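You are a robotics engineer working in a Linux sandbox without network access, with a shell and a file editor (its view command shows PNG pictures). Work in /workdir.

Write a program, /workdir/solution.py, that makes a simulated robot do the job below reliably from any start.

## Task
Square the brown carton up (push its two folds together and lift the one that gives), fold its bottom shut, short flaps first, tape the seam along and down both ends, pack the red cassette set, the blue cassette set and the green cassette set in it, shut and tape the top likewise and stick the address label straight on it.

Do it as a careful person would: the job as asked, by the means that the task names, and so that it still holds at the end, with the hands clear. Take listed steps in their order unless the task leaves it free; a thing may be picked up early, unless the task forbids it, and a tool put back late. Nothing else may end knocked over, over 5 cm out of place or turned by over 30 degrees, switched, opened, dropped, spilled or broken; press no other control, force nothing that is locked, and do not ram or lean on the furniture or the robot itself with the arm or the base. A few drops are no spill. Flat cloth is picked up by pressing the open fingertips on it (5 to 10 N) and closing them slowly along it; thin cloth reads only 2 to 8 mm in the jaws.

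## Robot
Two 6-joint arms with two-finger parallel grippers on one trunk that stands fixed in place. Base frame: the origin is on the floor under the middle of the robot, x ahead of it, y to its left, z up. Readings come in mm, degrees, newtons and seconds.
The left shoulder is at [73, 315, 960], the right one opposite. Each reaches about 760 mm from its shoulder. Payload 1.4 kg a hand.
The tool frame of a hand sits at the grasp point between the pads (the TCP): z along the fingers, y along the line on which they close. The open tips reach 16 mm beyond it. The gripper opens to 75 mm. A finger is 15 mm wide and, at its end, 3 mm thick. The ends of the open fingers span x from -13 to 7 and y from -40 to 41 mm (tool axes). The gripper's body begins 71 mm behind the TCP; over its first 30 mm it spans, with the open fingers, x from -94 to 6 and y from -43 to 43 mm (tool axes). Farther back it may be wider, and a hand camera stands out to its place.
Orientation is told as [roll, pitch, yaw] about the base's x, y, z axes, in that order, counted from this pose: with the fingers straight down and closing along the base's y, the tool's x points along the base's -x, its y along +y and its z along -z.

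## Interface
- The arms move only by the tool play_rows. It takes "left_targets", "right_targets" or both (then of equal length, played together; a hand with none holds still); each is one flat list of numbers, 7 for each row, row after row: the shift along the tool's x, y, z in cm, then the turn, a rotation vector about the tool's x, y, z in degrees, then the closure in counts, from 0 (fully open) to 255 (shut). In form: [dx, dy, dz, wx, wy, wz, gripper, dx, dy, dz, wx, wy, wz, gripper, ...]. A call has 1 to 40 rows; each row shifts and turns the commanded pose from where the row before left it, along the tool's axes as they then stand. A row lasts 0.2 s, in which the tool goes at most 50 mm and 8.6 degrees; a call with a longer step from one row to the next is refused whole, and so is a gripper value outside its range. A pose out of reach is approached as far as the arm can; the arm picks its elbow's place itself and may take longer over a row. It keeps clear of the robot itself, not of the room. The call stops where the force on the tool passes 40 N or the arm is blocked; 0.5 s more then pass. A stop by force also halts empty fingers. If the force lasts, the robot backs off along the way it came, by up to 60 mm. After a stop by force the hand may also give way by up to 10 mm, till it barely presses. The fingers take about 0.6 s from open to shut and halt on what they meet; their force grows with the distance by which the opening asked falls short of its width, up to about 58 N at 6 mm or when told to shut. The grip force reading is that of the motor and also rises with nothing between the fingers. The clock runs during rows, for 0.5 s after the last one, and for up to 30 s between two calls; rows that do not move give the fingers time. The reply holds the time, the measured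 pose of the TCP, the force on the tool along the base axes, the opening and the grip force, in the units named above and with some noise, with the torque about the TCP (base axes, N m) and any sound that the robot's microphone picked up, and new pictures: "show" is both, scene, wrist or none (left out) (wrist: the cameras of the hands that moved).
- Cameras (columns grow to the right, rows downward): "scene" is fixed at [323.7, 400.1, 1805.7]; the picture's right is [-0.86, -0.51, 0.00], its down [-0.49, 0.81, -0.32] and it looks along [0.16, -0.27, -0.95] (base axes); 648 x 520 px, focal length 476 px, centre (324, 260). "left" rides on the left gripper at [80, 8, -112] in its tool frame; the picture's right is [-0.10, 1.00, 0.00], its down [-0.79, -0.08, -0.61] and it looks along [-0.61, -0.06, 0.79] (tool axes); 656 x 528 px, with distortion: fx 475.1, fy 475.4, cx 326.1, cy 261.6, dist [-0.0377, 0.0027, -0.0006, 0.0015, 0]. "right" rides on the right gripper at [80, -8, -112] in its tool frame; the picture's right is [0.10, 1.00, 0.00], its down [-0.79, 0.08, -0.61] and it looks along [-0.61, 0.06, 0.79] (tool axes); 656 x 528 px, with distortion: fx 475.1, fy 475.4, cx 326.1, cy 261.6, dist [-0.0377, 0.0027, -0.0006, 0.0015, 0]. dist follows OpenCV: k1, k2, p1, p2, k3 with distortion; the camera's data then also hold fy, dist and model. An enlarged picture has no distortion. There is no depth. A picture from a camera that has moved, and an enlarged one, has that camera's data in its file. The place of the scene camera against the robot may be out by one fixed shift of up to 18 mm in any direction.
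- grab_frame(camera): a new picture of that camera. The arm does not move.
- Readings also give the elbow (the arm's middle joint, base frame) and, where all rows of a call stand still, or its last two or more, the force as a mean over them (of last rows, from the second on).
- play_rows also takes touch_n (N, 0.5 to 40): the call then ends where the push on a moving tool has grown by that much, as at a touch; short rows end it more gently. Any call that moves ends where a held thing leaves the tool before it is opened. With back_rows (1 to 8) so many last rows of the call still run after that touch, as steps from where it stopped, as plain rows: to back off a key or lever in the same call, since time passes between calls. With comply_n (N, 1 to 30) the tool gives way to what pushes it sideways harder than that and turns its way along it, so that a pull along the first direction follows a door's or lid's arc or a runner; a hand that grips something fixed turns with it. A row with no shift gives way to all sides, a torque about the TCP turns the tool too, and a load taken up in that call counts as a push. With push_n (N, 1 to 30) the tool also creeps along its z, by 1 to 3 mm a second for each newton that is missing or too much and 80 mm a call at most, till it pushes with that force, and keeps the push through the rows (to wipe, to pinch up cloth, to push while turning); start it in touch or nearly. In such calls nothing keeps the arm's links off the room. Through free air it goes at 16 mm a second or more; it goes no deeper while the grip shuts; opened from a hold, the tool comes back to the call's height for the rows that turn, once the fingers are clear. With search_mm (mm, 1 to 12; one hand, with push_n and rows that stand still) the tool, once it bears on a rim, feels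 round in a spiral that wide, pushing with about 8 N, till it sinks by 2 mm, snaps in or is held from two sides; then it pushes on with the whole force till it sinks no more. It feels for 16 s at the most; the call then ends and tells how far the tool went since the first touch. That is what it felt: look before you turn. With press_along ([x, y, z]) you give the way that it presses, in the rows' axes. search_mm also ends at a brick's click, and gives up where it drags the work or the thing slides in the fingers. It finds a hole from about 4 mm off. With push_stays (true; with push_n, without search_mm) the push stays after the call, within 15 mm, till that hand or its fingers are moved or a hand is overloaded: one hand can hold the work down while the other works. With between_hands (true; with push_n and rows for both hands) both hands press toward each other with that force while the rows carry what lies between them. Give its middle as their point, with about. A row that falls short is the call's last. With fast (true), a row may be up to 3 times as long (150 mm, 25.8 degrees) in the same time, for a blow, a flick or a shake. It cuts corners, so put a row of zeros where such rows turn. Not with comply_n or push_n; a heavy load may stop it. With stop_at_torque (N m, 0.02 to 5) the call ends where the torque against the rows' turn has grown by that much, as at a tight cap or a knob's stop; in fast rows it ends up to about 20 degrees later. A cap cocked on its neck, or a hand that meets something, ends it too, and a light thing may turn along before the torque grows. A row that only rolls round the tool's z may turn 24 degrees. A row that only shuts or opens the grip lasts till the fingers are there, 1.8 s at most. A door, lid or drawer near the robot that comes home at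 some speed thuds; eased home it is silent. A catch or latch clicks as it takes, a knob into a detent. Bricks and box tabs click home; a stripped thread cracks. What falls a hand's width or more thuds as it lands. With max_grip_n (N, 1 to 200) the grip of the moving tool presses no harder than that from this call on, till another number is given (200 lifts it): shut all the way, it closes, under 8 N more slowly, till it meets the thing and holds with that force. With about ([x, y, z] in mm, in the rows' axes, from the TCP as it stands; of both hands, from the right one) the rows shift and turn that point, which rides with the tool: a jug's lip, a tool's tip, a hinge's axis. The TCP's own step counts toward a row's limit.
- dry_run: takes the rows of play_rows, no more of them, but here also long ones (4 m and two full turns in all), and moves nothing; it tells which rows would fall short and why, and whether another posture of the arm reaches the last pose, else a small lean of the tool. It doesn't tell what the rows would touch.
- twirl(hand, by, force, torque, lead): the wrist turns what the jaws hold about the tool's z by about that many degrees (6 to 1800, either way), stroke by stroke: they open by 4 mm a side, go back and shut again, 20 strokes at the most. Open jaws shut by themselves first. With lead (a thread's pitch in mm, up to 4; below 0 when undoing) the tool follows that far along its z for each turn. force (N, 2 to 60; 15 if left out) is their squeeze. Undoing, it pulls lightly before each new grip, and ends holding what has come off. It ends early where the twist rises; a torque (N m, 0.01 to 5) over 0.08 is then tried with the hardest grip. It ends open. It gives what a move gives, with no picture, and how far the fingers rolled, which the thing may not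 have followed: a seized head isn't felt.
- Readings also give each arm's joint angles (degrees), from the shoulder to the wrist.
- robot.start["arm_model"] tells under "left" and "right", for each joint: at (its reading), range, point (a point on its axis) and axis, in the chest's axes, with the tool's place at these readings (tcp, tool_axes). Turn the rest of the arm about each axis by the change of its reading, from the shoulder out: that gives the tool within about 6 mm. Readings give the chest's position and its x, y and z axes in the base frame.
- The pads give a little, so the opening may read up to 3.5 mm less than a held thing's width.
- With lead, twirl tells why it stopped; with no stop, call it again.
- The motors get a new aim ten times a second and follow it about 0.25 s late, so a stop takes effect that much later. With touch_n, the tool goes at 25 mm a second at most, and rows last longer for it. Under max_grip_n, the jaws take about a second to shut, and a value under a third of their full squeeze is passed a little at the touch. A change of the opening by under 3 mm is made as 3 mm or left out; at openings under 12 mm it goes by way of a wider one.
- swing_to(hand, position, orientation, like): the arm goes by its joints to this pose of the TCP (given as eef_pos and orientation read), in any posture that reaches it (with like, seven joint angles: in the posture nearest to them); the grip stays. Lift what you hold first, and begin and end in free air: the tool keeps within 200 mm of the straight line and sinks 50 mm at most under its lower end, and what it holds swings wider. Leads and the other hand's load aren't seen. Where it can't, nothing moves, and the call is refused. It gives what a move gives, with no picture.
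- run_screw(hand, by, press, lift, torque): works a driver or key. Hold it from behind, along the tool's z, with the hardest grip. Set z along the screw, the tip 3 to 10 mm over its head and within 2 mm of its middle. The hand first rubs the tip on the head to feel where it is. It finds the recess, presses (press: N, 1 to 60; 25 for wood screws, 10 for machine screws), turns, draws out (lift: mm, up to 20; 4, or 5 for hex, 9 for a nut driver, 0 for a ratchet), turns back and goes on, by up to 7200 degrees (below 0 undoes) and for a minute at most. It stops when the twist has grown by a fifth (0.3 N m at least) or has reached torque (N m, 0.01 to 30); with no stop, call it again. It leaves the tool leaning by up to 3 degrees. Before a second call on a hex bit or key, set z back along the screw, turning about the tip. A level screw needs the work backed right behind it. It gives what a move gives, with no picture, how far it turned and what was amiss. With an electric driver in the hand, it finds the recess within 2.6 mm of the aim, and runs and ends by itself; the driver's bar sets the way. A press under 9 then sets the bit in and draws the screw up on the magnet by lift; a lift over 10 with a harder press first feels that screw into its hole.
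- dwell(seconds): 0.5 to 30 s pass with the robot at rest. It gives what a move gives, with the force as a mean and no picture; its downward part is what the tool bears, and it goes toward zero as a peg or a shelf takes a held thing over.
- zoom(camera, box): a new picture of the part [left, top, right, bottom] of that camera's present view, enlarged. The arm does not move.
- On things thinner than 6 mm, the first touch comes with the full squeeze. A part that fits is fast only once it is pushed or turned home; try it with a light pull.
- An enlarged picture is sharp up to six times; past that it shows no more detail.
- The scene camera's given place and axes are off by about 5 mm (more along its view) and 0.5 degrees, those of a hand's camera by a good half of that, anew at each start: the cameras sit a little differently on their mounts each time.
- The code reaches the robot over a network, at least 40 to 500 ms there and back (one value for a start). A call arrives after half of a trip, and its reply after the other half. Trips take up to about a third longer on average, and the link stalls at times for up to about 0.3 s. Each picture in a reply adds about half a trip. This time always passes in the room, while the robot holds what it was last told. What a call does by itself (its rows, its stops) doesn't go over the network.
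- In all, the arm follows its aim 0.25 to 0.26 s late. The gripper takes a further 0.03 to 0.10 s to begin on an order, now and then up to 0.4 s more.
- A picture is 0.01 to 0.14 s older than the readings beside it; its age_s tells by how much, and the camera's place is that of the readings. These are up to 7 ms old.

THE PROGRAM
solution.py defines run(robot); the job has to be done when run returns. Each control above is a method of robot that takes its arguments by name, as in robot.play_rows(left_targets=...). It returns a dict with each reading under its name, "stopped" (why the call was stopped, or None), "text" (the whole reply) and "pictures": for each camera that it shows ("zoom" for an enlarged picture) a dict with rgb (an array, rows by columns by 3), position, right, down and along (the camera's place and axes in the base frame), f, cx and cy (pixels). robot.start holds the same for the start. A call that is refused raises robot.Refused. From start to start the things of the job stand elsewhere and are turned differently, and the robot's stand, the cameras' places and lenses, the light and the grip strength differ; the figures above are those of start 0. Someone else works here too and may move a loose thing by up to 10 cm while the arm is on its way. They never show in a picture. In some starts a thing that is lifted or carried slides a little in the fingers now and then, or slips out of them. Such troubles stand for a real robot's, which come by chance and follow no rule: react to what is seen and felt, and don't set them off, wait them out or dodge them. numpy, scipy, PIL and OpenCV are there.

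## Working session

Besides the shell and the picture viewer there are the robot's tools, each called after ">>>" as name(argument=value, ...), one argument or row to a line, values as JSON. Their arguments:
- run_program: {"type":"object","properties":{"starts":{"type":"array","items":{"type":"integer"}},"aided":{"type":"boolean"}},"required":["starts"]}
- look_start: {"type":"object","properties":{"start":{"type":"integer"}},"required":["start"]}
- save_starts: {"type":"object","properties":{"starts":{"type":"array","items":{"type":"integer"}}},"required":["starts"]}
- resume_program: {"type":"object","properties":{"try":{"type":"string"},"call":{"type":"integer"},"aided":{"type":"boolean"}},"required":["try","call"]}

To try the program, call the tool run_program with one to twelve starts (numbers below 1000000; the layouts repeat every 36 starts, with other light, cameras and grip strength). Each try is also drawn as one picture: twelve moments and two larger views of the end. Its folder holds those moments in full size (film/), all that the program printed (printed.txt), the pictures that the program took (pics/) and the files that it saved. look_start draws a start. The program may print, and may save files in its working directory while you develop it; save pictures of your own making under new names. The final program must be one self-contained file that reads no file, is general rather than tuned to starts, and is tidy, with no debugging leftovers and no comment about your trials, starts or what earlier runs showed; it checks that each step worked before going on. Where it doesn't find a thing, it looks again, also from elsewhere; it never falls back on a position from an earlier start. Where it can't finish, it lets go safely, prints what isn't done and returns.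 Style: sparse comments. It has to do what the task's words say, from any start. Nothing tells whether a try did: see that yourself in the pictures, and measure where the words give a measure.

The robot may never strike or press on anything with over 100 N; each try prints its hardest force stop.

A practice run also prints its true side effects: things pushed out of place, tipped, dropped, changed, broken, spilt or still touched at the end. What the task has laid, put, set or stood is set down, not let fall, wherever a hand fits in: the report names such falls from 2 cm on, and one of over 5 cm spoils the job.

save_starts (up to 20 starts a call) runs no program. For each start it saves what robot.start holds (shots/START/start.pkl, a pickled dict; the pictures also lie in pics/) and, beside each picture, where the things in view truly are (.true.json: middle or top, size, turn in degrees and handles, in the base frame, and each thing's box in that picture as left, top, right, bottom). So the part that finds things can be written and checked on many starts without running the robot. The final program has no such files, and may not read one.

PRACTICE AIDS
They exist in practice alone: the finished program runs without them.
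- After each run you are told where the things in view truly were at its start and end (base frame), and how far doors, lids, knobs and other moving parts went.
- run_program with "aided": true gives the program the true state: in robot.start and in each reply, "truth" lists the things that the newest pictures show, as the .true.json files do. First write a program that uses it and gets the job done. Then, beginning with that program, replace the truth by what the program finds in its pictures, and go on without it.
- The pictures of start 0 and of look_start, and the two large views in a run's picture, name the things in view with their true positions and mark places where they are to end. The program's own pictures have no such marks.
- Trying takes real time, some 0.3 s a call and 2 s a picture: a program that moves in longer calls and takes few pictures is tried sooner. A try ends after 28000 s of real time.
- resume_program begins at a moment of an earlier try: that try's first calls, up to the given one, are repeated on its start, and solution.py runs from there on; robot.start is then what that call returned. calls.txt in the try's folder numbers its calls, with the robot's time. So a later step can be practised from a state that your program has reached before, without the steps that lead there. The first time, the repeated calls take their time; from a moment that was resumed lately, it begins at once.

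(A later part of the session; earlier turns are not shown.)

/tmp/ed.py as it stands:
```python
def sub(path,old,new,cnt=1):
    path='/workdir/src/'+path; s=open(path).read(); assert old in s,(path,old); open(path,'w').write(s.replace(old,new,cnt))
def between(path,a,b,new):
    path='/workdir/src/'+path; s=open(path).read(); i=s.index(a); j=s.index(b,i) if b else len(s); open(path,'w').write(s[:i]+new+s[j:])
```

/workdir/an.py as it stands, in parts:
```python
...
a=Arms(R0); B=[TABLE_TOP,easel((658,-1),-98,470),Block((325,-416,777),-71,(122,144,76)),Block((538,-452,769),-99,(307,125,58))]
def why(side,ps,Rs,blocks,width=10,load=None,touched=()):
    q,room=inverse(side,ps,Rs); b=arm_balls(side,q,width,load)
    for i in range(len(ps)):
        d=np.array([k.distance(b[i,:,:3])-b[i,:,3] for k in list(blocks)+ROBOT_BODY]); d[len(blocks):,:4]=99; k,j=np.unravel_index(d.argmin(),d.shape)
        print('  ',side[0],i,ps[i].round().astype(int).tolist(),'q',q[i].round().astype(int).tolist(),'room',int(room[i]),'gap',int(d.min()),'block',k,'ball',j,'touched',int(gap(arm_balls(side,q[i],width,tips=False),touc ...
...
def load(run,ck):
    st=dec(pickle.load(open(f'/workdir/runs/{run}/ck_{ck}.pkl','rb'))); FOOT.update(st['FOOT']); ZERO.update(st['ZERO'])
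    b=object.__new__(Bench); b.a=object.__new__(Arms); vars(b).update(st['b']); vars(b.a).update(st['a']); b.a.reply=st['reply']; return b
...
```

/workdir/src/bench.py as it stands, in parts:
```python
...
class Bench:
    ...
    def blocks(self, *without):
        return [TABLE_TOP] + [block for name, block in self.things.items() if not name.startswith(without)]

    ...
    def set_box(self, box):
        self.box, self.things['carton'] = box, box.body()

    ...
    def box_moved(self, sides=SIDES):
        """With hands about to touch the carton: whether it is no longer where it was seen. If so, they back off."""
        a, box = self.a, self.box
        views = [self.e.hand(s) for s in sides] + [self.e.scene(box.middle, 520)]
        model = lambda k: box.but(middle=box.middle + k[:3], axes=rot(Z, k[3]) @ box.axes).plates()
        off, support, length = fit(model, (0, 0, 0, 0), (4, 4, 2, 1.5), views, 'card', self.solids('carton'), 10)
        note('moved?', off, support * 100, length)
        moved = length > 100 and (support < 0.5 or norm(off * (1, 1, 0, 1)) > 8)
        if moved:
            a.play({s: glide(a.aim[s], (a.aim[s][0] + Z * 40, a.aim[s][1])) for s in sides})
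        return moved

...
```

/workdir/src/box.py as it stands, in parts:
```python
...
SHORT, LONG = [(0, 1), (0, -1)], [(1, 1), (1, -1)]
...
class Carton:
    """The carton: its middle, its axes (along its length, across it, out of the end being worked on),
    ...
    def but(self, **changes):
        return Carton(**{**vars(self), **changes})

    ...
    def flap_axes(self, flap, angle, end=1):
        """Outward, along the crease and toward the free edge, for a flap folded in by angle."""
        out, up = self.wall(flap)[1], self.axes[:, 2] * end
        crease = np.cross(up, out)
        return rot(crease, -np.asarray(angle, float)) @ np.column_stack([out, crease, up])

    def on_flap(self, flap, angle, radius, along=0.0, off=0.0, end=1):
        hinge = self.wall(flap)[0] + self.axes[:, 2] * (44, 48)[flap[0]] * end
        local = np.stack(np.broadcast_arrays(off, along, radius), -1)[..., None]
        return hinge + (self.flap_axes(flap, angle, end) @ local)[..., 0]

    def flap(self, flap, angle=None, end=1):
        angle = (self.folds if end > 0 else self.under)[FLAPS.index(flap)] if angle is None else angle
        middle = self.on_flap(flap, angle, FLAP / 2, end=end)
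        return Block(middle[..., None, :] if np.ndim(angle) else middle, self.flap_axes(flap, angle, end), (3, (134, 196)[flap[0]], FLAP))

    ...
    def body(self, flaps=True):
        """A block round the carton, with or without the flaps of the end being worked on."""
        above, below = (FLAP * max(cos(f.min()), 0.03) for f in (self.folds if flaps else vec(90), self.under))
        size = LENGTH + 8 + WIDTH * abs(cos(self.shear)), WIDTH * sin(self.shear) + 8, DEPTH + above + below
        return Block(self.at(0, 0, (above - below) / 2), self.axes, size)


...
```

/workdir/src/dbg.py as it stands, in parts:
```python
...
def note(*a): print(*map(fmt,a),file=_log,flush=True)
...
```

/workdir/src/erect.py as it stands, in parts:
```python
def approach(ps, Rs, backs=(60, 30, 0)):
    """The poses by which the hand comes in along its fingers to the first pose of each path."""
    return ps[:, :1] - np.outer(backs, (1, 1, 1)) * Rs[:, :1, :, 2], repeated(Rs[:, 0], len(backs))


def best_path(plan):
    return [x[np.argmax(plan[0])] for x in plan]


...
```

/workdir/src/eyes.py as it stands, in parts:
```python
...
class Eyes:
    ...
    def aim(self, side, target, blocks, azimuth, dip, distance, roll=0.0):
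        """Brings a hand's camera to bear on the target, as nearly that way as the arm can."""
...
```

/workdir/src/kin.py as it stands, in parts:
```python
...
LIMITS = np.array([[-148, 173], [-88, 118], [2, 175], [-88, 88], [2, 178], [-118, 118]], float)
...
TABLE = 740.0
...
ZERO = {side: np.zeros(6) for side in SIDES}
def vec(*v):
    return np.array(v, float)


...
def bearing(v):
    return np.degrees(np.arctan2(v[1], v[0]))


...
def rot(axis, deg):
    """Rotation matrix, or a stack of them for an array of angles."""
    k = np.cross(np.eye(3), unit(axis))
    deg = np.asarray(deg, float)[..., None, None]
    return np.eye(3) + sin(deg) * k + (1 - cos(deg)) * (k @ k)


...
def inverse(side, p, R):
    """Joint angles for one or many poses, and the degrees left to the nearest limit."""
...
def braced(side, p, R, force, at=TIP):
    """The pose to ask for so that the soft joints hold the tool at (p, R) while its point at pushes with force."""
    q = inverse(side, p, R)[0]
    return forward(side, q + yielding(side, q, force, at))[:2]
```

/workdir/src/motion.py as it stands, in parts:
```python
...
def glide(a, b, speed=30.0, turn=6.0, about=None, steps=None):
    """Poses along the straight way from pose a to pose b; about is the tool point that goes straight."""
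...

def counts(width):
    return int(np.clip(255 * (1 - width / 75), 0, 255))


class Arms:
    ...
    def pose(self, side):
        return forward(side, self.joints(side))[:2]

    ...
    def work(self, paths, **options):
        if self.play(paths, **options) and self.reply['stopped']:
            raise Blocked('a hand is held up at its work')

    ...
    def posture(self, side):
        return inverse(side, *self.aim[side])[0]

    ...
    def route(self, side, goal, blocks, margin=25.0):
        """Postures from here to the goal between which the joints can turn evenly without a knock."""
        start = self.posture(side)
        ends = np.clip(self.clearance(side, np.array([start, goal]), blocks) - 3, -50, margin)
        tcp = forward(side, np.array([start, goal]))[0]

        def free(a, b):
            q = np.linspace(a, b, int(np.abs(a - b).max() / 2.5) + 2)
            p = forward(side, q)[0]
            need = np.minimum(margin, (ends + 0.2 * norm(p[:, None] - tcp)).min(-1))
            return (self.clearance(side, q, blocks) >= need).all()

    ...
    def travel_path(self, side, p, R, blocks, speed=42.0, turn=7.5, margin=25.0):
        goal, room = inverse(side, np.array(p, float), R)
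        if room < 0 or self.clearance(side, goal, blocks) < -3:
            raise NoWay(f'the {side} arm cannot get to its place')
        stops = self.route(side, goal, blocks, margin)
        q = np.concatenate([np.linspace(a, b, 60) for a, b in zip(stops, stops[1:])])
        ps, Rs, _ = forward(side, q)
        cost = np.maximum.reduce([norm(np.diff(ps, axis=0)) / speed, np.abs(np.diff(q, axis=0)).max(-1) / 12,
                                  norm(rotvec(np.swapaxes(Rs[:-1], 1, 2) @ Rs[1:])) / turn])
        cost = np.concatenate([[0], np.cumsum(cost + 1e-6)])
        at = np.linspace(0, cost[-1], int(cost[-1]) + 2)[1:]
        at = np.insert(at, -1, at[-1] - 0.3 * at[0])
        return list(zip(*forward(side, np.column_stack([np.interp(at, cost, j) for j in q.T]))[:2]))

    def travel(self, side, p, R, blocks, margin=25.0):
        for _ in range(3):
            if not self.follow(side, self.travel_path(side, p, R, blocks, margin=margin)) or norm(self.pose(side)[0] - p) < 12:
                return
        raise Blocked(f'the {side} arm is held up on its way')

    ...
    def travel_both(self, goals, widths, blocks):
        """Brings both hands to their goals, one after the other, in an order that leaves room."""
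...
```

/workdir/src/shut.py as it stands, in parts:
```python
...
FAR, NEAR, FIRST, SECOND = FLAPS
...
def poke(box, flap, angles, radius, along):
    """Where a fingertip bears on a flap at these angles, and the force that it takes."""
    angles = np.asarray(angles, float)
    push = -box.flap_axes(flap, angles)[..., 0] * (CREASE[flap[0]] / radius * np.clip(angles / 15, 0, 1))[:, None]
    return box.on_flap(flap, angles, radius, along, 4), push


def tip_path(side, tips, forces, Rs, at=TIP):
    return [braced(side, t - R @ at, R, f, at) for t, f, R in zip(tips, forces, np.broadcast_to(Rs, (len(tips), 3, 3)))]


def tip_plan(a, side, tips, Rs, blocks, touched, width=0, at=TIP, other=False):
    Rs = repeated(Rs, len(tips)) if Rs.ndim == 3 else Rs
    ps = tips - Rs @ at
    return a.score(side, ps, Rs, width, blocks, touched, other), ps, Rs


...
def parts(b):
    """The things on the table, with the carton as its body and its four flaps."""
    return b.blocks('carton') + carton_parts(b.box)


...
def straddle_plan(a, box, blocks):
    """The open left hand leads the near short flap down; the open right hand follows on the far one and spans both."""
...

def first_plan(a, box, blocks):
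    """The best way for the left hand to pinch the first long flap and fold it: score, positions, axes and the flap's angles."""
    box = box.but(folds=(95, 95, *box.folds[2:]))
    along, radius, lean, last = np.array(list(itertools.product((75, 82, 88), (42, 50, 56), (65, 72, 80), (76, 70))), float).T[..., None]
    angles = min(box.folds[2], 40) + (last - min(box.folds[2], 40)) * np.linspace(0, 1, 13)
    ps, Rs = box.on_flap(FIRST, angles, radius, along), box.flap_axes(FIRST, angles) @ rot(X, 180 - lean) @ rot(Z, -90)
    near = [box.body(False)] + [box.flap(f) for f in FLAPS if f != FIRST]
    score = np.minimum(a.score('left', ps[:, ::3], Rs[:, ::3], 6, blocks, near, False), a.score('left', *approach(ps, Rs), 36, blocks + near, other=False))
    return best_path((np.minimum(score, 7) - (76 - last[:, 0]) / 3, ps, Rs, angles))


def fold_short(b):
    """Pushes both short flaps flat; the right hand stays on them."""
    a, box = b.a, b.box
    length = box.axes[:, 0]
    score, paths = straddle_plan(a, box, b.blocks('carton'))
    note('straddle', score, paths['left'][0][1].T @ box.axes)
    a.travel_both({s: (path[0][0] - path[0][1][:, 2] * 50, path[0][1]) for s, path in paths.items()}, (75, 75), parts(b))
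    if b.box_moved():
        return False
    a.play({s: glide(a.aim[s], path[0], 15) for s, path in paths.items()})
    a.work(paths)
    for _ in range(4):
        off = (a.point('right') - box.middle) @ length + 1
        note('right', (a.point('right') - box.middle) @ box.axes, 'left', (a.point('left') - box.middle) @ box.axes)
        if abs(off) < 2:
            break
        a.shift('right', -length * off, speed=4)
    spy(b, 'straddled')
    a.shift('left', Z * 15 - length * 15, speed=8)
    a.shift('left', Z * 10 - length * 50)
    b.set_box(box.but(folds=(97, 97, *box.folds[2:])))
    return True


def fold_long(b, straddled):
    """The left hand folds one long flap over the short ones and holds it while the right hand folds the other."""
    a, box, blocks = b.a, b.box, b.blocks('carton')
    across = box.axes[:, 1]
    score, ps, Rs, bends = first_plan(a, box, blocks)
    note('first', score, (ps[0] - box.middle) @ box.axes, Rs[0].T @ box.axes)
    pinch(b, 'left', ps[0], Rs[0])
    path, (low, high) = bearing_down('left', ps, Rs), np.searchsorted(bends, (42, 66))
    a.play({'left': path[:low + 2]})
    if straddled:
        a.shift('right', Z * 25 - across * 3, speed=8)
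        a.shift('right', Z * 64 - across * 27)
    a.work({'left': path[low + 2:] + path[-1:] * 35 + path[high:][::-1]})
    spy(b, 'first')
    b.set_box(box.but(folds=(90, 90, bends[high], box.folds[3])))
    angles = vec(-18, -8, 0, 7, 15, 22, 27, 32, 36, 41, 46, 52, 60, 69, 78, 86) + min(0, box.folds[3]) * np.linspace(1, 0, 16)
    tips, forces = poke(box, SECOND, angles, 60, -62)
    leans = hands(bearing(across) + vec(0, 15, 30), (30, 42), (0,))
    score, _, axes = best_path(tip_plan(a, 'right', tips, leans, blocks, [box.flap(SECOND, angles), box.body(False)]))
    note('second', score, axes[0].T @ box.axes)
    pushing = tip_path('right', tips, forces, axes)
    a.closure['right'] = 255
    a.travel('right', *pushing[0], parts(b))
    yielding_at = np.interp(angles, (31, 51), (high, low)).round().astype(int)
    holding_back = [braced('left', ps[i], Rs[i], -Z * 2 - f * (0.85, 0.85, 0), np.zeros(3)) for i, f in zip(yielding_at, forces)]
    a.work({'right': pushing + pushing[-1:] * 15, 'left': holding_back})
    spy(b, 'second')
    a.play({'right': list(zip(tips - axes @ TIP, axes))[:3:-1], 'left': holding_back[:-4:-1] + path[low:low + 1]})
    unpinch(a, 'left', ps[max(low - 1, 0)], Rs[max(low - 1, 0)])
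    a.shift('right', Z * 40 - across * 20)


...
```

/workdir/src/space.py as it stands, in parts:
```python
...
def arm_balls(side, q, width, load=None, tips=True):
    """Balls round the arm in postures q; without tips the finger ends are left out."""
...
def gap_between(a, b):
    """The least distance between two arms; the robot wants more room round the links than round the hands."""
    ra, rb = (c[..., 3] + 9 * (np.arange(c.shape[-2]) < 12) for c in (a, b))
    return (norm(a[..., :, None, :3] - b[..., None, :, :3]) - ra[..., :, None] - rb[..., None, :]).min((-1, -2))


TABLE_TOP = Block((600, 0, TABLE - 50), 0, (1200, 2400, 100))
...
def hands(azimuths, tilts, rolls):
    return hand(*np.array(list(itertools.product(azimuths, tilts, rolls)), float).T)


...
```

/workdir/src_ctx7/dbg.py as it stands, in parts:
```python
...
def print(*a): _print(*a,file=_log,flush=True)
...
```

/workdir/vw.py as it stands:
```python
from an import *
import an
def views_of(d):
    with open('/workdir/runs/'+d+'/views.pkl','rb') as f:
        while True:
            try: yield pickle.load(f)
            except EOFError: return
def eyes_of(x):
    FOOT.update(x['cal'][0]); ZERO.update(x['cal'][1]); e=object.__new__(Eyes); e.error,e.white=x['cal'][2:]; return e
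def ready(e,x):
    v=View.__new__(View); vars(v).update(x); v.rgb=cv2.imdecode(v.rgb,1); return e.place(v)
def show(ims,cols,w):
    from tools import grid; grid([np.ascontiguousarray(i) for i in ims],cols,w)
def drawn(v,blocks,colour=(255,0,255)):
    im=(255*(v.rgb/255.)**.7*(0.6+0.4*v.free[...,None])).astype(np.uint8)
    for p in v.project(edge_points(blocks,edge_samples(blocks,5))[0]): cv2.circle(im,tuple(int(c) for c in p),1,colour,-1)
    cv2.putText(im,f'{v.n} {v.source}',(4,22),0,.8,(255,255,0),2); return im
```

```bash
cd /workdir && awk '$2>505 && $2<535' runs/085_start132/calls.txt | head -20; head -3 runs/085_start132/calls.txt; awk '/^>> 5/{f=1} /^>> 6/{f=0} f' runs/085_start132/log.txt | cut -c1-200 | tail -8; cat > t132.py <<'E'
from an import *
b=load('085_start132',5); a=b.a
for k,v in b.things.items(): print(k,v.middle.round(),round(bearing(v.axes[:,0])),v.size)
score,paths=straddle_plan(a,b.box,b.blocks('carton'))
for s,path in paths.items():
    p,R=path[0]; p=p-R[:,2]*50; why(s,np.array([p,p+Z*40,path[0][0]]),np.array([R]*3),parts(b),75)
E
python3 t132.py
```

```text
300 506.7 s play_rows
301 509.2 s play_rows
302 512.0 s play_rows
303 513.1 s dwell
304 513.2 s grab_frame
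305 514.5 s dwell
306 514.7 s grab_frame
307 514.9 s zoom
308 518.3 s play_rows
309 520.2 s play_rows
310 521.3 s dwell
311 521.5 s grab_frame
312 522.7 s dwell
313 522.9 s grab_frame
314 523.1 s zoom
315 525.0 s play_rows
316 527.6 s play_rows
317 529.8 s play_rows
318 530.9 s dwell
319 531.1 s grab_frame
1 0.1 s grab_frame
2 2.5 s play_rows
3 6.0 s play_rows
>> 5 square it
square 10.1 65.7 140.0 (left right) [455.  30. -15.]
moved? [ 0.89  0.51 -0.06  0.03] 86.9 1680
  #297 pinched (l (1 -1 1) (0 0 1) 2.7) (r (0 1 0) (1 1 4) 2.7)
  #299 sheared (l (1 -2 1) (-2 1 0) 2.7) (r (1 0 -1) (-2 -2 0) 2.7)
  lift 1.0 (88.6)
  seen [454.1  30.2 859. ] -14.1 88.2 [-1.2  1.9 -0.3 -2.5] | W 88.5 Bb:-2 Rb:-2 ([464.  32. 859.]) ((166.0 90))
== checkpoint 5 call 307 t 514.5 cpu 154.5
leaflet [830. 111. 831.] -93 [470. 125. 325.]
gun [ 602. -324.  769.] -86 [178. 128.  58.]
gun handle [ 570. -172.  765.] -86 [136.  34.  50.]
carton [454.  30. 859.] -14 [212.5 147.9 239.9]
feeder [ 364. -276.  778.] -92 [122. 144.  76.]
red [490. 500. 776.] 30 [112.  37.  72.]
blue [290. 480. 776.] -150 [112.  37.  72.]
green [290. 400. 776.] 30 [112.  37.  72.]
   l 0 [288, 73, 998] q [57, -18, 129, 25, 123, 29] room 46 gap 57 block 10 ball 43 touched 1000
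   l 1 [288, 73, 1038] q [57, -19, 120, 34, 123, 29] room 53 gap 77 block 10 ball 43 touched 1000
   l 2 [327, 63, 968] q [51, -10, 130, 13, 119, 24] room 45 gap 14 block 10 ball 43 touched 1000
   r 0 [515, -51, 1017] q [24, 50, 28, 80, 63, -46] room 1 gap 28 block 12 ball 33 touched 1000
   r 1 [515, -51, 1057] q [24, 53, 14, 90, 63, -46] room -9 gap 52 block 12 ball 33 touched 1000
   r 2 [522, -23, 976] q [26, 50, 38, 68, 64, -44] room 5 gap 9 block 9 ball 43 touched 1000
```

```bash
cd /workdir && cat ed.py; cat > t138.py <<'E'
from an import *
def table(a,box,blocks):
    box = box.but(folds=(95, 95, *box.folds[2:]))
    A,r,L,P=(82,88,93),(42,50,56),(65,70,75,80),(0,6,12)
    opts=np.array(list(itertools.product(P,A,r,L,(76,70))), float)
    pitch,along, radius, lean, last = opts.T[..., None]
    angles = min(box.folds[2], 40) + (last - min(box.folds[2], 40)) * np.linspace(0, 1, 13)
    ps, Rs = box.on_flap(FIRST, angles, radius, along), box.flap_axes(FIRST, angles) @ rot(X, 180 - lean) @ rot(Z, -90) @ rot(X,pitch*np.linspace(0,1,13))
    near = [box.body(False)] + [box.flap(f) for f in SHORT]
    s1=a.score('left', ps[:, ::3], Rs[:, ::3], 6, blocks+[box.flap(SECOND)], near, False)
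    s3=a.score('left', *approach(ps, Rs), 36, blocks + near, other=False)
    S=np.minimum(s1,s3).reshape(3,3,3,4,2)
    for p,SS in zip(P,S):
      for al,row in zip(A,SS): print(p,al,'  ||  '.join(' | '.join('%3.0f %3.0f'%tuple(x) for x in rr) for rr in row))
b=load('085_start138',9)
for p,h in (((455,-30,-40),50),((485,-50,-35),50),((485,30,-20),50),((485,-50,-40),119)):
    print(p,h); table(b.a,Carton((*p[:2],TABLE+h),p[2],under=[90*(h<60)]*4),[TABLE_TOP])
E
python3 t138.py
```

```text
def sub(path,old,new,cnt=1):
    path='/workdir/src/'+path; s=open(path).read(); assert old in s,(path,old); open(path,'w').write(s.replace(old,new,cnt))
def between(path,a,b,new):
    path='/workdir/src/'+path; s=open(path).read(); i=s.index(a); j=s.index(b,i) if b else len(s); open(path,'w').write(s[:i]+new+s[j:])
(455, -30, -40) 50
0 82  -8  -4 | -14  -8 | -19 -14 | -23 -20  ||   -7  -6 | -13  -7 | -18 -13 | -23 -19  ||   -6  -7 | -12  -6 | -17 -12 | -22 -18
0 88  -9  -7 | -15  -9 | -20 -16 | -25 -21  ||   -8  -9 | -14  -8 | -19 -15 | -24 -20  ||   -7 -10 | -13  -7 | -19 -14 | -24 -20
0 93 -10 -10 | -16 -10 | -21 -17 | -26 -23  ||   -9 -11 | -15  -9 | -20 -16 | -25 -22  ||   -8 -12 | -14  -8 | -20 -15 | -25 -21
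6 82  -4  -3 |  -4   2 |  -7  -3 | -12  -9  ||   -6  -4 |  -6   2 |  -6  -2 | -11  -8  ||   -5  -6 |  -8   1 |  -5  -3 | -11  -7
6 88  -5   1 |  -8  -0 |  -8  -4 | -13 -10  ||   -6   1 |  -9  -1 |  -7  -5 | -13  -9  ||   -7  -1 | -11  -1 |  -7  -5 | -12  -8
6 93  -7   3 | -10  -2 |  -9  -6 | -15 -11  ||   -9   3 | -12  -3 |  -8  -7 | -14 -10  ||   -9   2 | -13  -3 |  -8  -8 | -13  -9
12 82  -3  -1 |   3   5 |   5   9 |   0   4  ||   -5  -4 |  -0   3 |   3   9 |   1   5  ||   -7  -3 |  -1   1 |   3   7 |   0   6
12 88   1   2 |   5   9 |   2   9 |  -1   3  ||   -2   1 |   4   7 |   1  10 |  -2   4  ||   -3  -1 |   4   5 |   0  10 |  -2   5
12 93   4   6 |   3  12 |  -0   8 |  -3   2  ||    1   4 |   3  10 |  -1   8 |  -4   3  ||    1   2 |   2   8 |  -1   9 |  -4   4
(485, -50, -35) 50
0 82  -5  -4 |  -3   2 |  -9  -5 | -13 -10  ||   -5  -4 |  -2   2 |  -8  -3 | -13  -9  ||   -3  -5 |  -2   2 |  -7  -3 | -12  -8
0 88  -0   0 |  -5   1 | -10  -6 | -15 -11  ||   -0  -0 |  -3   2 |  -9  -5 | -14 -10  ||    1  -0 |  -3   3 |  -8  -4 | -13 -10
0 93   0   4 |  -5  -0 | -11  -7 | -16 -12  ||    2   4 |  -4   1 | -10  -5 | -15 -11  ||    1   4 |  -4   1 |  -9  -5 | -14 -11
6 82  -4  -3 |   3   4 |   3   6 |  -2   0  ||   -6  -4 |   1   3 |   4   8 |  -2   2  ||   -5  -6 |   1   1 |   4   8 |  -1   2
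6 88   1   1 |   7   8 |   2   5 |  -4  -1  ||   -1   1 |   5   7 |   3   7 |  -3   0  ||   -1  -1 |   5   5 |   3   8 |  -2   1
6 93   4   5 |   7  11 |   1   5 |  -5  -2  ||    2   4 |   5  10 |   2   6 |  -4  -0  ||    3   2 |   4   9 |   1   7 |  -3   0
12 82  -3  -1 |   3   5 |   6   9 |   6   9  ||   -5  -4 |  -0   3 |   7   9 |   7  11  ||   -7  -3 |  -1   1 |   5   7 |   8  12
12 88   1   2 |   7   9 |   9  11 |   8   9  ||   -2   1 |   4   7 |  10  13 |   9  12  ||   -3  -1 |   4   5 |  10  11 |  10  13
12 93   4   6 |  10  12 |  11  14 |   7   8  ||    1   4 |   8  10 |  12  15 |   8  11  ||    1   2 |   7   8 |  12  15 |   9  12
(485, 30, -20) 50
0 82  -5  -4 |  -6   0 | -13  -8 | -19 -16  ||   -5  -4 |  -4   1 | -11  -6 | -17 -14  ||   -3  -5 |  -3   1 | -10  -5 | -16 -13
0 88  -0   0 |  -7  -2 | -14  -9 | -20 -17  ||   -0  -0 |  -5  -3 | -12  -7 | -19 -15  ||   -1  -0 |  -5  -3 | -11  -6 | -17 -14
0 93  -2   1 |  -7  -5 | -15 -10 | -21 -18  ||   -3   1 |  -6  -6 | -13  -8 | -20 -16  ||   -4   1 |  -8  -6 | -12  -7 | -18 -15
6 82  -4  -3 |   3   4 |  -1   4 |  -6  -3  ||   -6  -4 |   1   3 |  -1   4 |  -5  -2  ||   -5  -6 |   1   1 |  -2   4 |  -6  -2
6 88   1   1 |   1   8 |  -4   0 |  -7  -5  ||   -1   1 |   1   7 |  -5   1 |  -6  -5  ||   -1  -1 |   1   5 |  -5   1 |  -9  -5
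6 93   4   5 |  -2   5 |  -7  -2 |  -8  -5  ||    2   4 |  -2   6 |  -8  -2 |  -7  -8  ||    3   2 |  -2   7 |  -8  -1 |  -5  -8
12 82  -3  -1 |   3   5 |   6   8 |   4   4  ||   -5  -4 |  -0   3 |   7   8 |   4   4  ||   -7  -3 |  -1   1 |   5   7 |   5   5
12 88   1   2 |   7   9 |   6   6 |   2   3  ||   -2   1 |   4   7 |   7   7 |   2   3  ||   -3  -1 |   4   5 |   8   8 |   2   3
12 93   4   6 |  10  10 |   5   5 |  -1   2  ||    1   4 |   8  10 |   6   6 |  -1   2  ||    1   2 |   7   8 |   6   7 |  -0   2
(485, -50, -40) 119
0 82  -5  -4 |   2   3 |   2   5 |  -1   4  ||   -5  -4 |   2   2 |   3   7 |   0   4  ||   -3  -5 |   2   2 |   4   9 |   1   5
0 88  -0   0 |   5   7 |   3   8 |  -2   3  ||   -0  -0 |   6   6 |   3   9 |  -1   4  ||    1  -0 |   7   6 |   4  10 |  -0   4
0 93   4   4 |   6  11 |   2   7 |  -2   2  ||    4   4 |   7  10 |   3   8 |  -2   3  ||    4   4 |   8  10 |   3   9 |  -1   4
6 82  -4  -3 |   3   4 |   4   7 |   4   7  ||   -6  -4 |   1   3 |   5   9 |   5   9  ||   -5  -6 |   1   1 |   6   8 |   6  10
6 88   1   1 |   7   8 |   7  10 |   8  10  ||   -1   1 |   5   7 |   8  11 |   8  11  ||   -1  -1 |   5   5 |   9  12 |   9  12
6 93   4   5 |   9  12 |   9  13 |  10  13  ||    2   4 |   9  10 |  10  14 |  11  14  ||    3   2 |   9   9 |  11  15 |  12  15
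12 82  -3  -1 |   3   5 |   6   9 |   6   9  ||   -5  -4 |  -0   3 |   7   9 |   7  11  ||   -7  -3 |  -1   1 |   5   7 |   8  12
12 88   1   2 |   7   9 |   9  11 |   9  11  ||   -2   1 |   4   7 |  10  13 |  10  13  ||   -3  -1 |   4   5 |  10  11 |  10  14
12 93   4   6 |  10  12 |  11  14 |  12  14  ||    1   4 |   8  10 |  12  15 |  13  15  ||    1   2 |   7   8 |  13  15 |  13  15
```

```bash
cd /workdir && cp -r src /tmp/src_ctx20 && python3 - <<'E'
from ed import *
between('shut.py','def first_plan','def fold_short','''def first_plan(a, box, blocks):
    """The best way for the left hand to pinch the first long flap's near end and fold it: score, positions, axes and the flap's angles.

    Low over the table the wrist has more room if the fingers dip against the flap, which a light carton bears less well."""
    box, t = box.but(folds=(95, 95, *box.folds[2:])), np.linspace(0, 1, 13)
    dip, along, radius, lean, last = np.array(list(itertools.product((0, 6, 12), (82, 88, 93), (56, 46), (70, 76), (75, 70))), float).T[..., None]
    angles = min(box.folds[2], 40) + (last - min(box.folds[2], 40)) * t
    ps, Rs = box.on_flap(FIRST, angles, radius, along), box.flap_axes(FIRST, angles) @ rot(X, 180 - lean) @ rot(Z, -90) @ rot(X, dip * t)
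    around, near = blocks + [box.flap(SECOND)], [box.body(False)] + [box.flap(f) for f in SHORT]
    score = np.minimum(a.score('left', ps[:, ::3], Rs[:, ::3], 6, around, near, False), a.score('left', *approach(ps, Rs), 36, around + near, other=False))
    awkward = (75 - last) / 4 + (along > 90) * 1.5 + dip * (0.15 if box.under.min() > 45 else 0.5)
    return best_path((np.minimum(score, 7) - awkward[:, 0], ps, Rs, angles))


def second_plan(a, box, blocks, angles, left):
    """The path on which the shut right hand pushes the second long flap, as near the left hand's poses as leaves room, and its forces."""
    leans, options = hands(bearing(box.axes[:, 1]) + vec(0, 15, 30), (30, 42), (0, 30)), []
    balls = arm_balls('left', inverse('left', *left)[0], 6)
    for along in (-60, -52, -44):
        tips, forces = poke(box, SECOND, angles, 60, along)
        score, ps, Rs = tip_plan(a, 'right', tips, leans, blocks, [box.flap(SECOND, angles), box.body(False)])
        apart = gap_between(arm_balls('right', inverse('right', ps, Rs)[0], 0), balls).min(-1)
        options.append((*best_path((np.minimum(np.minimum(score, apart), 9), Rs)), tips, forces))
    score, axes, tips, forces = max(options, key=lambda option: option[0])
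    note('second', score, (tips[0] - box.middle) @ box.axes, axes[0].T @ box.axes)
    return tips, forces, axes


''')
between('shut.py',"    b.set_box(box.but(folds=(90, 90, bends[high]","    a.work({'right': pushing",'''    b.set_box(box.but(folds=(85, 85, 39, box.folds[3])))
    angles = vec(-18, -8, 0, 7, 15, 22, 27, 32, 36, 41, 46, 52, 60, 69, 78, 86) + min(0, box.folds[3]) * np.linspace(1, 0, 16)
    yielding_at = np.interp(angles, (31, 51), (high, low)).round().astype(int)
    tips, forces, axes = second_plan(a, box, blocks, angles, (ps[yielding_at], Rs[yielding_at]))
    pushing = tip_path('right', tips, forces, axes)
    a.closure['right'] = 255
    a.travel('right', *pushing[0], parts(b))
    holding_back = [braced('left', ps[i], Rs[i], -Z * 2 - f * (0.85, 0.85, 0), np.zeros(3)) for i, f in zip(yielding_at, forces)]
''')
sub('shut.py',"    note('first', score, (ps[0] - box.middle) @ box.axes, Rs[0].T @ box.axes)","    note('first', score, (ps[0] - box.middle) @ box.axes, Rs[0].T @ box.axes, bends[-1], 'dip', np.degrees(np.arcsin(Rs[-1][:, 2] @ box.flap_axes(FIRST, bends[-1])[:, 0])))")
sub('shut.py',"a.travel_both({s: (path[0][0] - path[0][1][:, 2] * 50, path[0][1]) for s, path in paths.items()}, (75, 75), parts(b))",
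 "a.travel_both({s: shifted(s, path[0], path[0][1][:, 2] * -50) for s, path in paths.items()}, (75, 75), parts(b))")
sub('bench.py',"glide(a.aim[s], (a.aim[s][0] + Z * 40, a.aim[s][1]))","glide(a.aim[s], shifted(s, a.aim[s], Z * 40))")
sub('motion.py','def counts(width)','''def shifted(side, pose, d):
    """The pose shifted by d, or by as much of that as the arm reaches with ease."""
    ps = pose[0] + np.outer((1, 0.75, 0.5, 0.25), d)
    return ps[np.argmax(np.minimum(inverse(side, ps, pose[1])[1], 4))], pose[1]


def counts(width)''')
sub('motion.py',"        start = self.posture(side)\n        ends","        start = np.clip(self.posture(side), *(LIMITS + (3, -3)).T + ZERO[side])\n        ends")
sub('motion.py',"""        at = np.linspace(0, cost[-1], int(cost[-1]) + 2)[1:]
        at = np.insert(at, -1, at[-1] - 0.3 * at[0])""","""        at = np.linspace(0, cost[-1], int(cost[-1]) + 2)
        at = np.insert(at, -1, at[-1] - 0.3 * at[1])""")
E
grep -n "first_plan" src/{main,shut,erect,tape,turn}.py | cut -c1-200; awk '/^>> 7/{f=1} /^>> 8/{f=0} f' runs/085_start137/log.txt | cut -c1-210 | head -70
```

```text
src/main.py:13:                              lambda box: first_plan(a, box, blocks)[0] + 4,
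src/shut.py:61:def first_plan(a, box, blocks):
src/shut.py:117:    score, ps, Rs, bends = first_plan(a, box, blocks)
src/shut.py:154:        elif first_plan(b.a, b.box, b.blocks('carton'))[0] < 0:
>> 7 tape the bottom
gun [ 537.5 -400.8  -62.8] [ 539.9 -402.   -63.4]
gun reach 0.0 2.1
gun lifted 21.8
hold 8.0 [[-0.77 -0.   -0.64] [ 0.    1.    0.  ] [ 0.64  0.   -0.77]]
moved? [-0.9  1.2  1.6 -0.2] 89.9 1090
  #348 held (l (-20 13 -25) (-4 6 18) 48.5) (r (2 -1 0) (2 0 -4) 21.8)
tips [-27.1   4.6  51.3]
seam -0.5 -6.5 0.7
roller -9.0 0.5
  #351 (130 -50 80 0 0) roller (127 8 -46) F [-1. -0. -3.] [-5.  1. 18.] 21.8
      slip [ 0. -9.  0.] miss [ 3.3  0.9 -4.4] ()
   call 352 heard: rip
  #352 (116 -50 80 -5 0) roller (109 8 -50) F [ 6. -0. -4.] [-7.  1. 19.] 21.8
      slip [ 0. -9.  0.] miss [ 6.6  1.5 -0.1] (rip)
  #353 (116 -50 80 -5 0) roller (109 8 -50) F [ 5.  1. -4.] [-6.  1. 19.] 21.8
      slip [ 6.6 -9.   0. ] miss [ 0.5  1.4 -0.3] ()
   call 354 heard: rip
  #354 (116 -4 80 -5 1.3) roller (100 17 4) F [ 3. -0. -3.] [-5.  2. 19.] 21.8
      slip [ 6.6 -9.   0. ] miss [ 9.3 -8.1 -8. ] (rip)
  #355 (98 19 75 0 0) roller (87 9 20) F [ 1.  1. -4.] [-5.  1. 18.] 21.8
      slip [ 6.6 -9.   0. ] miss [ 4.5  0.4 -1.5] ()
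   call 356 heard: rip
  #356 (98 12 75 0 -6) roller (84 0 6) F [1. 1. 2.] [-5.  1. 18.] 21.8
      slip [ 6.6 -9.   0. ] miss [7.2 8.6 6.3] (rip)
  #357 (98 12 75 0 -6) roller (86 6 5) F [-1. -0.  4.] [-5.  1. 19.] 21.8
      slip [ 6.6 -9.   6.3] miss [5.  2.8 0.7] ()
   call 358 heard: rip
  #358 (72 12 72 -1.5 -6) roller (56 8 5) F [1. 1. 3.] [-6.  2. 18.] 21.8
      slip [ 6.6 -9.   6.3] miss [9.  1.3 0.4] (rip)
press 7.6 [-27.3  64.3  62.3] [[ 0.54 -0.54  0.64] [-0.71 -0.71 -0.  ] [ 0.45 -0.45 -0.77]]
  #363 pressed (l (0 18 -32) (-1 3 14) 0.0) (r (-11 -4 -31) (1 -1 3) 21.8)
   call 364 heard: rip, rip, rip, rip, rip
  #364 (-70 12 38 -1.5 -6) roller (-82 11 10) F [ 2. -1.  3.] [-3.  0. 14.] 21.8
      slip [ 6.6 -9.   6.3] miss [ 5.1 -2.4 -4. ] (rip rip rip rip rip)
   call 365 heard: rip
  #365 (-91.9 12 35 -1.5 -6) roller (-118 11 -5) F [ 0. -1. -3.] [-4.  0. 15.] 21.8
      slip [ 6.6 -9.   2.3] miss [19.8 -2.3 14.5] (rip)
  #366 (-128 -17 32 0 0) roller (-128 6 -17) F [-0. -1. -3.] [-3.  1. 14.] 21.8
      slip [-2.4 -9.   2.3] miss [ 2.3  2.6 -1.8] ()
   call 367 heard: rip
  #367 (-116 -17 32 5 0) roller (-109 1 -16) F [-5.  1. -4.] [-2.  0. 13.] 21.8
      slip [-2.4 -9.   2.3] miss [-5.   7.6 -3.6] (rip)
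  #368 (-116 -17 32 5 0) roller (-107 2 -16) F [-6.  2. -4.] [-1.  1. 13.] 21.8
      slip [-7.4 -9.   2.3] miss [-1.5  6.6 -3.3] ()
   call 369 heard: rip
  #369 (-116 -46 32 5 -1.3) roller (-108 2 -48) F [-4. -0. -3.] [-2.  1. 14.] 21.8
      slip [-7.4 -9.   2.3] miss [-0.9  7.  -0.5] (rip)
REACH , approached as far as the arm can: row 22 (row 22: the arm would meet the other arm; short by 8.0 mm and 0.0 degrees) right joints allow a turn about the tool'
STOP 748.2 out of reach
REACH , approached as far as the arm can: row 1 (row 1: the arm would meet the other arm; short by 42.0 mm and 3.0 degrees) right joints allow a turn about the tool's
STOP 749.3 out of reach
strip False
   call 375 heard: snap
resync right [-2.2 -1.7  0.7  2.8  5.3 -4.9]
  lift 1.2 (90.9)
  seen [443.5 -67.4 859. ] -49.0 89.0 [90. 90. 90. 90.] | W 89.3 Bb:90 Fb:90 Lb:90 Rb:90 Bt:1 ([442.  -67.5 859. ]) ((131.0 90))
gun [ 537.5 -400.8  -62.8] [ 532.4 -399.2  -62.2]
gun reach 0.0 1.1
gun lifted 21.8
hold 8.0 [[-0.77  0.   -0.64] [ 0.    1.    0.  ] [ 0.64  0.   -0.77]]
moved? [-0.4  0.4  1.8 -0.1] 84.8 1120
  #405 held (l (-11 13 -23) (-6 7 22) 48.5) (r (1 -1 -1) (0 0 -4) 21.8)
tips [-33.3  -2.8  49.7]
seam -3.0 -31.0 0.0
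roller 2.5 0.5
  #408 (130 -50 80 0 0) roller (127 -4 -47) F [ 0. -1. -3.] [-9. -0. 21.] 21.8
      slip [0.  2.5 0. ] miss [ 2.9  1.7 -2.6] ()
   call 409 heard: rip
  #409 (116 -50 80 -5 0) roller (115 -5 -51) F [ 6.  2. -3.] [-7. -1. 22.] 21.8
```

```bash
cd /workdir && for d in runs/08[45]_start*; do echo -n "$(basename $d | cut -c10-) "; grep -A1 -h 'heard:.*snap' $d/log.txt | grep -v '^--' | sed -E 's/roller.*//; s/ +/ /g' | cut -c1-60 | tr '\n' '|' | cut -c1-250; echo; done; grep -n 'REACH\|^press\|^strip\|snap' runs/085_start137/log.txt | cut -c1-170 | head -40;  grep -l 'would meet' runs/08[2-5]*/log.txt
```

```text
120  call 375 heard: snap| #375 (-140 90 55 0 0) | call 628 heard: snap| #628 (-140 90 55 0 0) |

121  call 414 heard: snap| #414 (-140 90 55 0 0) | call 668 heard: rip, snap, rip| #668 (-116 -46 32 5 -1.3) | call 669 heard: snap| #669 (-140 90 55 0 0) |

122  call 365 heard: snap| #365 (-140 90 55 0 0) |

123  call 387 heard: snap| #387 (-140 90 55 0 0) | call 690 heard: rip, snap, rip| #690 (-116 -46 32 5 -1.3) | call 691 heard: snap| #691 (-140 90 55 0 0) |

124  call 366 heard: snap| #366 (-140 90 55 0 0) | call 623 heard: rip, snap, rip| #623 (-116 -46 32 5 -1.3) | call 624 heard: snap| #624 (-140 90 55 0 0) |

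125  call 378 heard: snap| #378 (-140 90 55 0 0) | call 661 heard: snap, rip, rip| #661 (116 -4 80 -5 1.3) | call 677 heard: rip, snap, rip| #677 (-116 -46 32 5 -1.3) | call 678 heard: snap| #678 (-140 90 55 0 0) |

126  call 363 heard: snap| #363 (-140 90 55 0 0) | call 626 heard: rip, snap, rip| #626 (-116 -46 32 5 -1.3) | call 627 heard: snap| #627 (-140 90 55 0 0) |

127  call 373 heard: snap| #373 (-140 90 55 0 0) | call 625 heard: rip, snap, rip| #625 (-116 -46 32 5 -1.3) | call 626 heard: snap| #626 (-140 90 55 0 0) |

128  call 397 heard: snap| #397 (-140 90 55 0 0) | call 699 heard: rip, snap, rip| #699 (-116 -46 32 5 -1.3) | call 700 heard: snap| #700 (-140 90 55 0 0) |

129  call 542 heard: snap| #542 (-140 90 55 0 0) | call 833 heard: snap| #833 (-140 90 55 0 0) |

130  call 376 heard: snap|strip False| call 435 heard: snap| #435 (-140 90 55 0 0) | call 688 heard: rip, snap, rip| #688 (-116 -46 32 5 -1.3) | call 689 heard: snap| #689 (-140 90 55 0 0) |

131  call 418 heard: snap| #418 (-140 90 55 0 0) | call 655 heard: snap, rip| #655 (116 -50 80 -5 0) | call 672 heard: rip, snap, rip| #672 (-116 -46 32 5 -1.3) | call 673 heard: snap| #673 (-140 90 55 0 0) |

132  call 397 heard: snap| #397 (-140 90 55 0 0) | call 618 heard: snap, rip, rip| #618 (116 -4 80 -5 1.3) | call 633 heard: rip, snap, rip| #633 (-116 -46 32 5 -1.3) | call 634 heard: snap| #634 (-140 90 55 0 0) |

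133  call 371 heard: snap| #371 (-140 90 55 0 0) | call 664 heard: rip, snap, rip| #664 (-116 -46 32 5 -1.3) | call 665 heard: snap| #665 (-140 90 55 0 0) |

134  call 374 heard: snap| #374 (-140 90 55 0 0) | call 634 heard: rip, snap, rip| #634 (-116 -46 32 5 -1.3) | call 635 heard: snap| #635 (-140 90 55 0 0) |

135  call 440 heard: snap| #440 (-140 90 55 0 0) | call 692 heard: rip, snap, rip| #692 (-116 -46 32 5 -1.3) | call 693 heard: snap| #693 (-140 90 55 0 0) |

136 
137  call 375 heard: snap|resync right [-2.2 -1.7 0.7 2.8 5.3 -4.9]| call 432 heard: snap|resync right [-3.3 -1.4 -0.3 3.9 7.8 -6.7]| call 490 heard: snap|resync right [-3.1 -1.6 1.9 1.6 5.1 -5.1]| call 549 heard: snap|resync right [-3.3 -1.9 3.4 0.1 3.6

138  call 367 heard: snap| #367 (-140 90 55 0 0) |

139  call 358 heard: snap| #358 (-140 90 55 0 0) | call 637 heard: rip, snap, rip| #637 (-116 -46 32 5 -1.3) | call 638 heard: snap| #638 (-140 90 55 0 0) |

140  call 358 heard: snap| #358 (-140 90 55 0 0) | call 620 heard: rip, snap, rip| #620 (-116 -46 32 5 -1.3) | call 621 heard: snap| #621 (-140 90 55 0 0) |

141  call 358 heard: snap| #358 (-140 90 55 0 0) | call 640 heard: rip, snap, rip| #640 (-116 -46 32 5 -1.3) | call 641 heard: snap| #641 (-140 90 55 0 0) |

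142  call 412 heard: snap| #412 (-140 90 55 0 0) | call 755 heard: snap, rip, rip| #755 (116 -4 80 -5 1.3) | call 770 heard: rip, snap, rip| #770 (-116 -46 32 5 -1.3) | call 771 heard: snap| #771 (-140 90 55 0 0) |

143  call 474 heard: snap| #474 (-140 90 55 0 0) | call 732 heard: rip, snap, rip| #732 (-116 -46 32 5 -1.3) | call 733 heard: snap| #733 (-140 90 55 0 0) |

96:press 7.6 [-27.3  64.3  62.3] [[ 0.54 -0.54  0.64] [-0.71 -0.71 -0.  ] [ 0.45 -0.45 -0.77]]
114:REACH , approached as far as the arm can: row 22 (row 22: the arm would meet the other arm; short by 8.0 mm and 0.0 degrees) right joints allow a turn about the tool'
116:REACH , approached as far as the arm can: row 1 (row 1: the arm would meet the other arm; short by 42.0 mm and 3.0 degrees) right joints allow a turn about the tool's
118:strip False
119:   call 375 heard: snap
151:press 8.2 [-27.3  64.3  62.3] [[ 0.54 -0.54  0.64] [-0.71 -0.71 -0.  ] [ 0.45 -0.45 -0.77]]
168:REACH , approached as far as the arm can: row 24 (row 24: the arm would meet the other arm; short by 8.0 mm and 0.0 degrees) right joints allow a turn about the tool'
170:REACH , approached as far as the arm can: row 1 (row 1: the arm would meet the other arm; short by 41.0 mm and 3.0 degrees) right joints allow a turn about the tool's
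172:strip False
173:   call 432 heard: snap
207:press 9.1 [-31.4  63.6  59.2] [[-0.7  -0.41 -0.58] [ 0.    0.82 -0.58] [ 0.71 -0.41 -0.57]]
225:REACH , approached as far as the arm can: row 26 (row 26: the arm would meet the other arm; short by 7.0 mm and 0.0 degrees) right joints allow a turn about the tool'
227:REACH , approached as far as the arm can: row 1 (row 1: the arm would meet the other arm; short by 44.0 mm and 3.0 degrees) right joints allow a turn about the tool's
229:strip False
230:   call 490 heard: snap
236:REACH , approached as far as the arm can: row 1 (row 1: joint 6 at its end (1 is at the shoulder); short by 5.0 mm and 1.0 degrees) right joints allow a turn about th
264:press 9.1 [-31.4  63.6  59.2] [[-0.7  -0.41 -0.58] [ 0.    0.82 -0.58] [ 0.71 -0.41 -0.57]]
282:REACH , approached as far as the arm can: row 27 (row 27: the arm would meet the other arm; short by 8.0 mm and 0.0 degrees) right joints allow a turn about the tool'
284:REACH , approached as far as the arm can: row 1 (row 1: the arm would meet the other arm; short by 44.0 mm and 3.0 degrees) right joints allow a turn about the tool's
286:strip False
287:   call 549 heard: snap
297:REACH , approached as far as the arm can: row 2 (row 2: joint 6 at its end (1 is at the shoulder); short by 9.0 mm and 1.0 degrees) right joints allow a turn about th
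325:press 9.1 [-31.4  63.6  59.2] [[-0.7  -0.41 -0.58] [ 0.    0.82 -0.58] [ 0.71 -0.41 -0.57]]
343:   call 615 heard: snap
345:      slip [-12.2  -2.    5.3] miss [ -7.3 -11.4  -1.7] (snap)
346:strip True
462:press 8.3 [-29.3  66.3  59.2] [[ 0.41 -0.41  0.82] [-0.71 -0.71 -0.  ] [ 0.58 -0.58 -0.57]]
477:   call 868 heard: rip, snap, rip
479:      slip [-9.  -6.5  4.7] miss [0.1 3.2 3. ] (rip snap rip)
480:REACH , approached as far as the arm can: row 24 (row 24: the arm would meet the other arm; short by 6.0 mm and 0.0 degrees) right joints allow a turn about the tool'
482:REACH , approached as far as the arm can: row 1 (row 1: the arm would meet the other arm; short by 38.0 mm and 3.0 degrees) right joints allow a turn about the tool's
484:strip False
485:   call 874 heard: snap
518:press 8.7 [-29.3  66.3  59.2] [[ 0.41 -0.41  0.82] [-0.71 -0.71 -0.  ] [ 0.58 -0.58 -0.57]]
536:   call 927 heard: snap
538:      slip [-12.6  -3.5   6.5] miss [-5.2  2.4 -5.4] (snap)
539:strip True
runs/083_start113/log.txt
runs/083_start119/log.txt
runs/084_start122/log.txt
runs/084_start124/log.txt
runs/084_start128/log.txt
runs/084_start130/log.txt
runs/085_start132/log.txt
runs/085_start137/log.txt
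runs/085_start141/log.txt
```

```bash
cd /workdir && cat ends.sh; grep -n 'contrast' runs/085_start1{43,39,40}/log.txt; python3 - <<'E'
from vw import *
ims=[]
for run in ('085_start143','085_start139','085_start137'):
    txt=open(f'runs/{run}/log.txt').read()
    import re
    cks={int(m[1]):int(m[2]) for m in re.finditer(r'checkpoint (\d+) call (\d+)',txt)}
    V=list(views_of(run))
    for k in (7,11):
        v=[x for x in V if x['source']=='left' and x['n']<=cks[k]][-1]
        im=cv2.imdecode(v['rgb'],1); ims.append((255*(im/255.)**.8).astype(np.uint8))
show(ims,3,640)
E
```

```text
#!/bin/bash
# ends.sh RUN : last step and troubles of each start of a run
cd /workdir; for d in $(ls -d runs/$1* | sort -V); do echo "${d#*start}: $(grep '^>>' $d/log.txt | tail -1 | cut -c4-) | $(grep -E '^(DONE|GAVE UP)' $d/log.txt) | stops $(grep -c '^STOP' $d/log.txt) | $(grep checkpoint $d/log.txt | tail -1 | cut -d' ' -f4-)"; awk '/^>>/{s=$2} /^TROUBLE/{print "      ["s"] "$0}' $d/log.txt | cut -c1-200; grep -A30 'Traceback\|File "sol' $d/log.txt | grep -E 'Error' | cut -c1-200; done
runs/085_start143/log.txt:140:contrast [ nan 44.4 65.  71.9]
runs/085_start143/log.txt:276:contrast [12.3 41.  60.  49.3]
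runs/085_start139/log.txt:118:contrast [18.  14.5 41.3 56.6]
runs/085_start139/log.txt:260:contrast [35.2 19.5 51.6 48.2]
runs/085_start140/log.txt:123:contrast [25.5 28.2 59.9 17.9]
runs/085_start140/log.txt:261:contrast [21.8 30.6 58.2 63.3]
```

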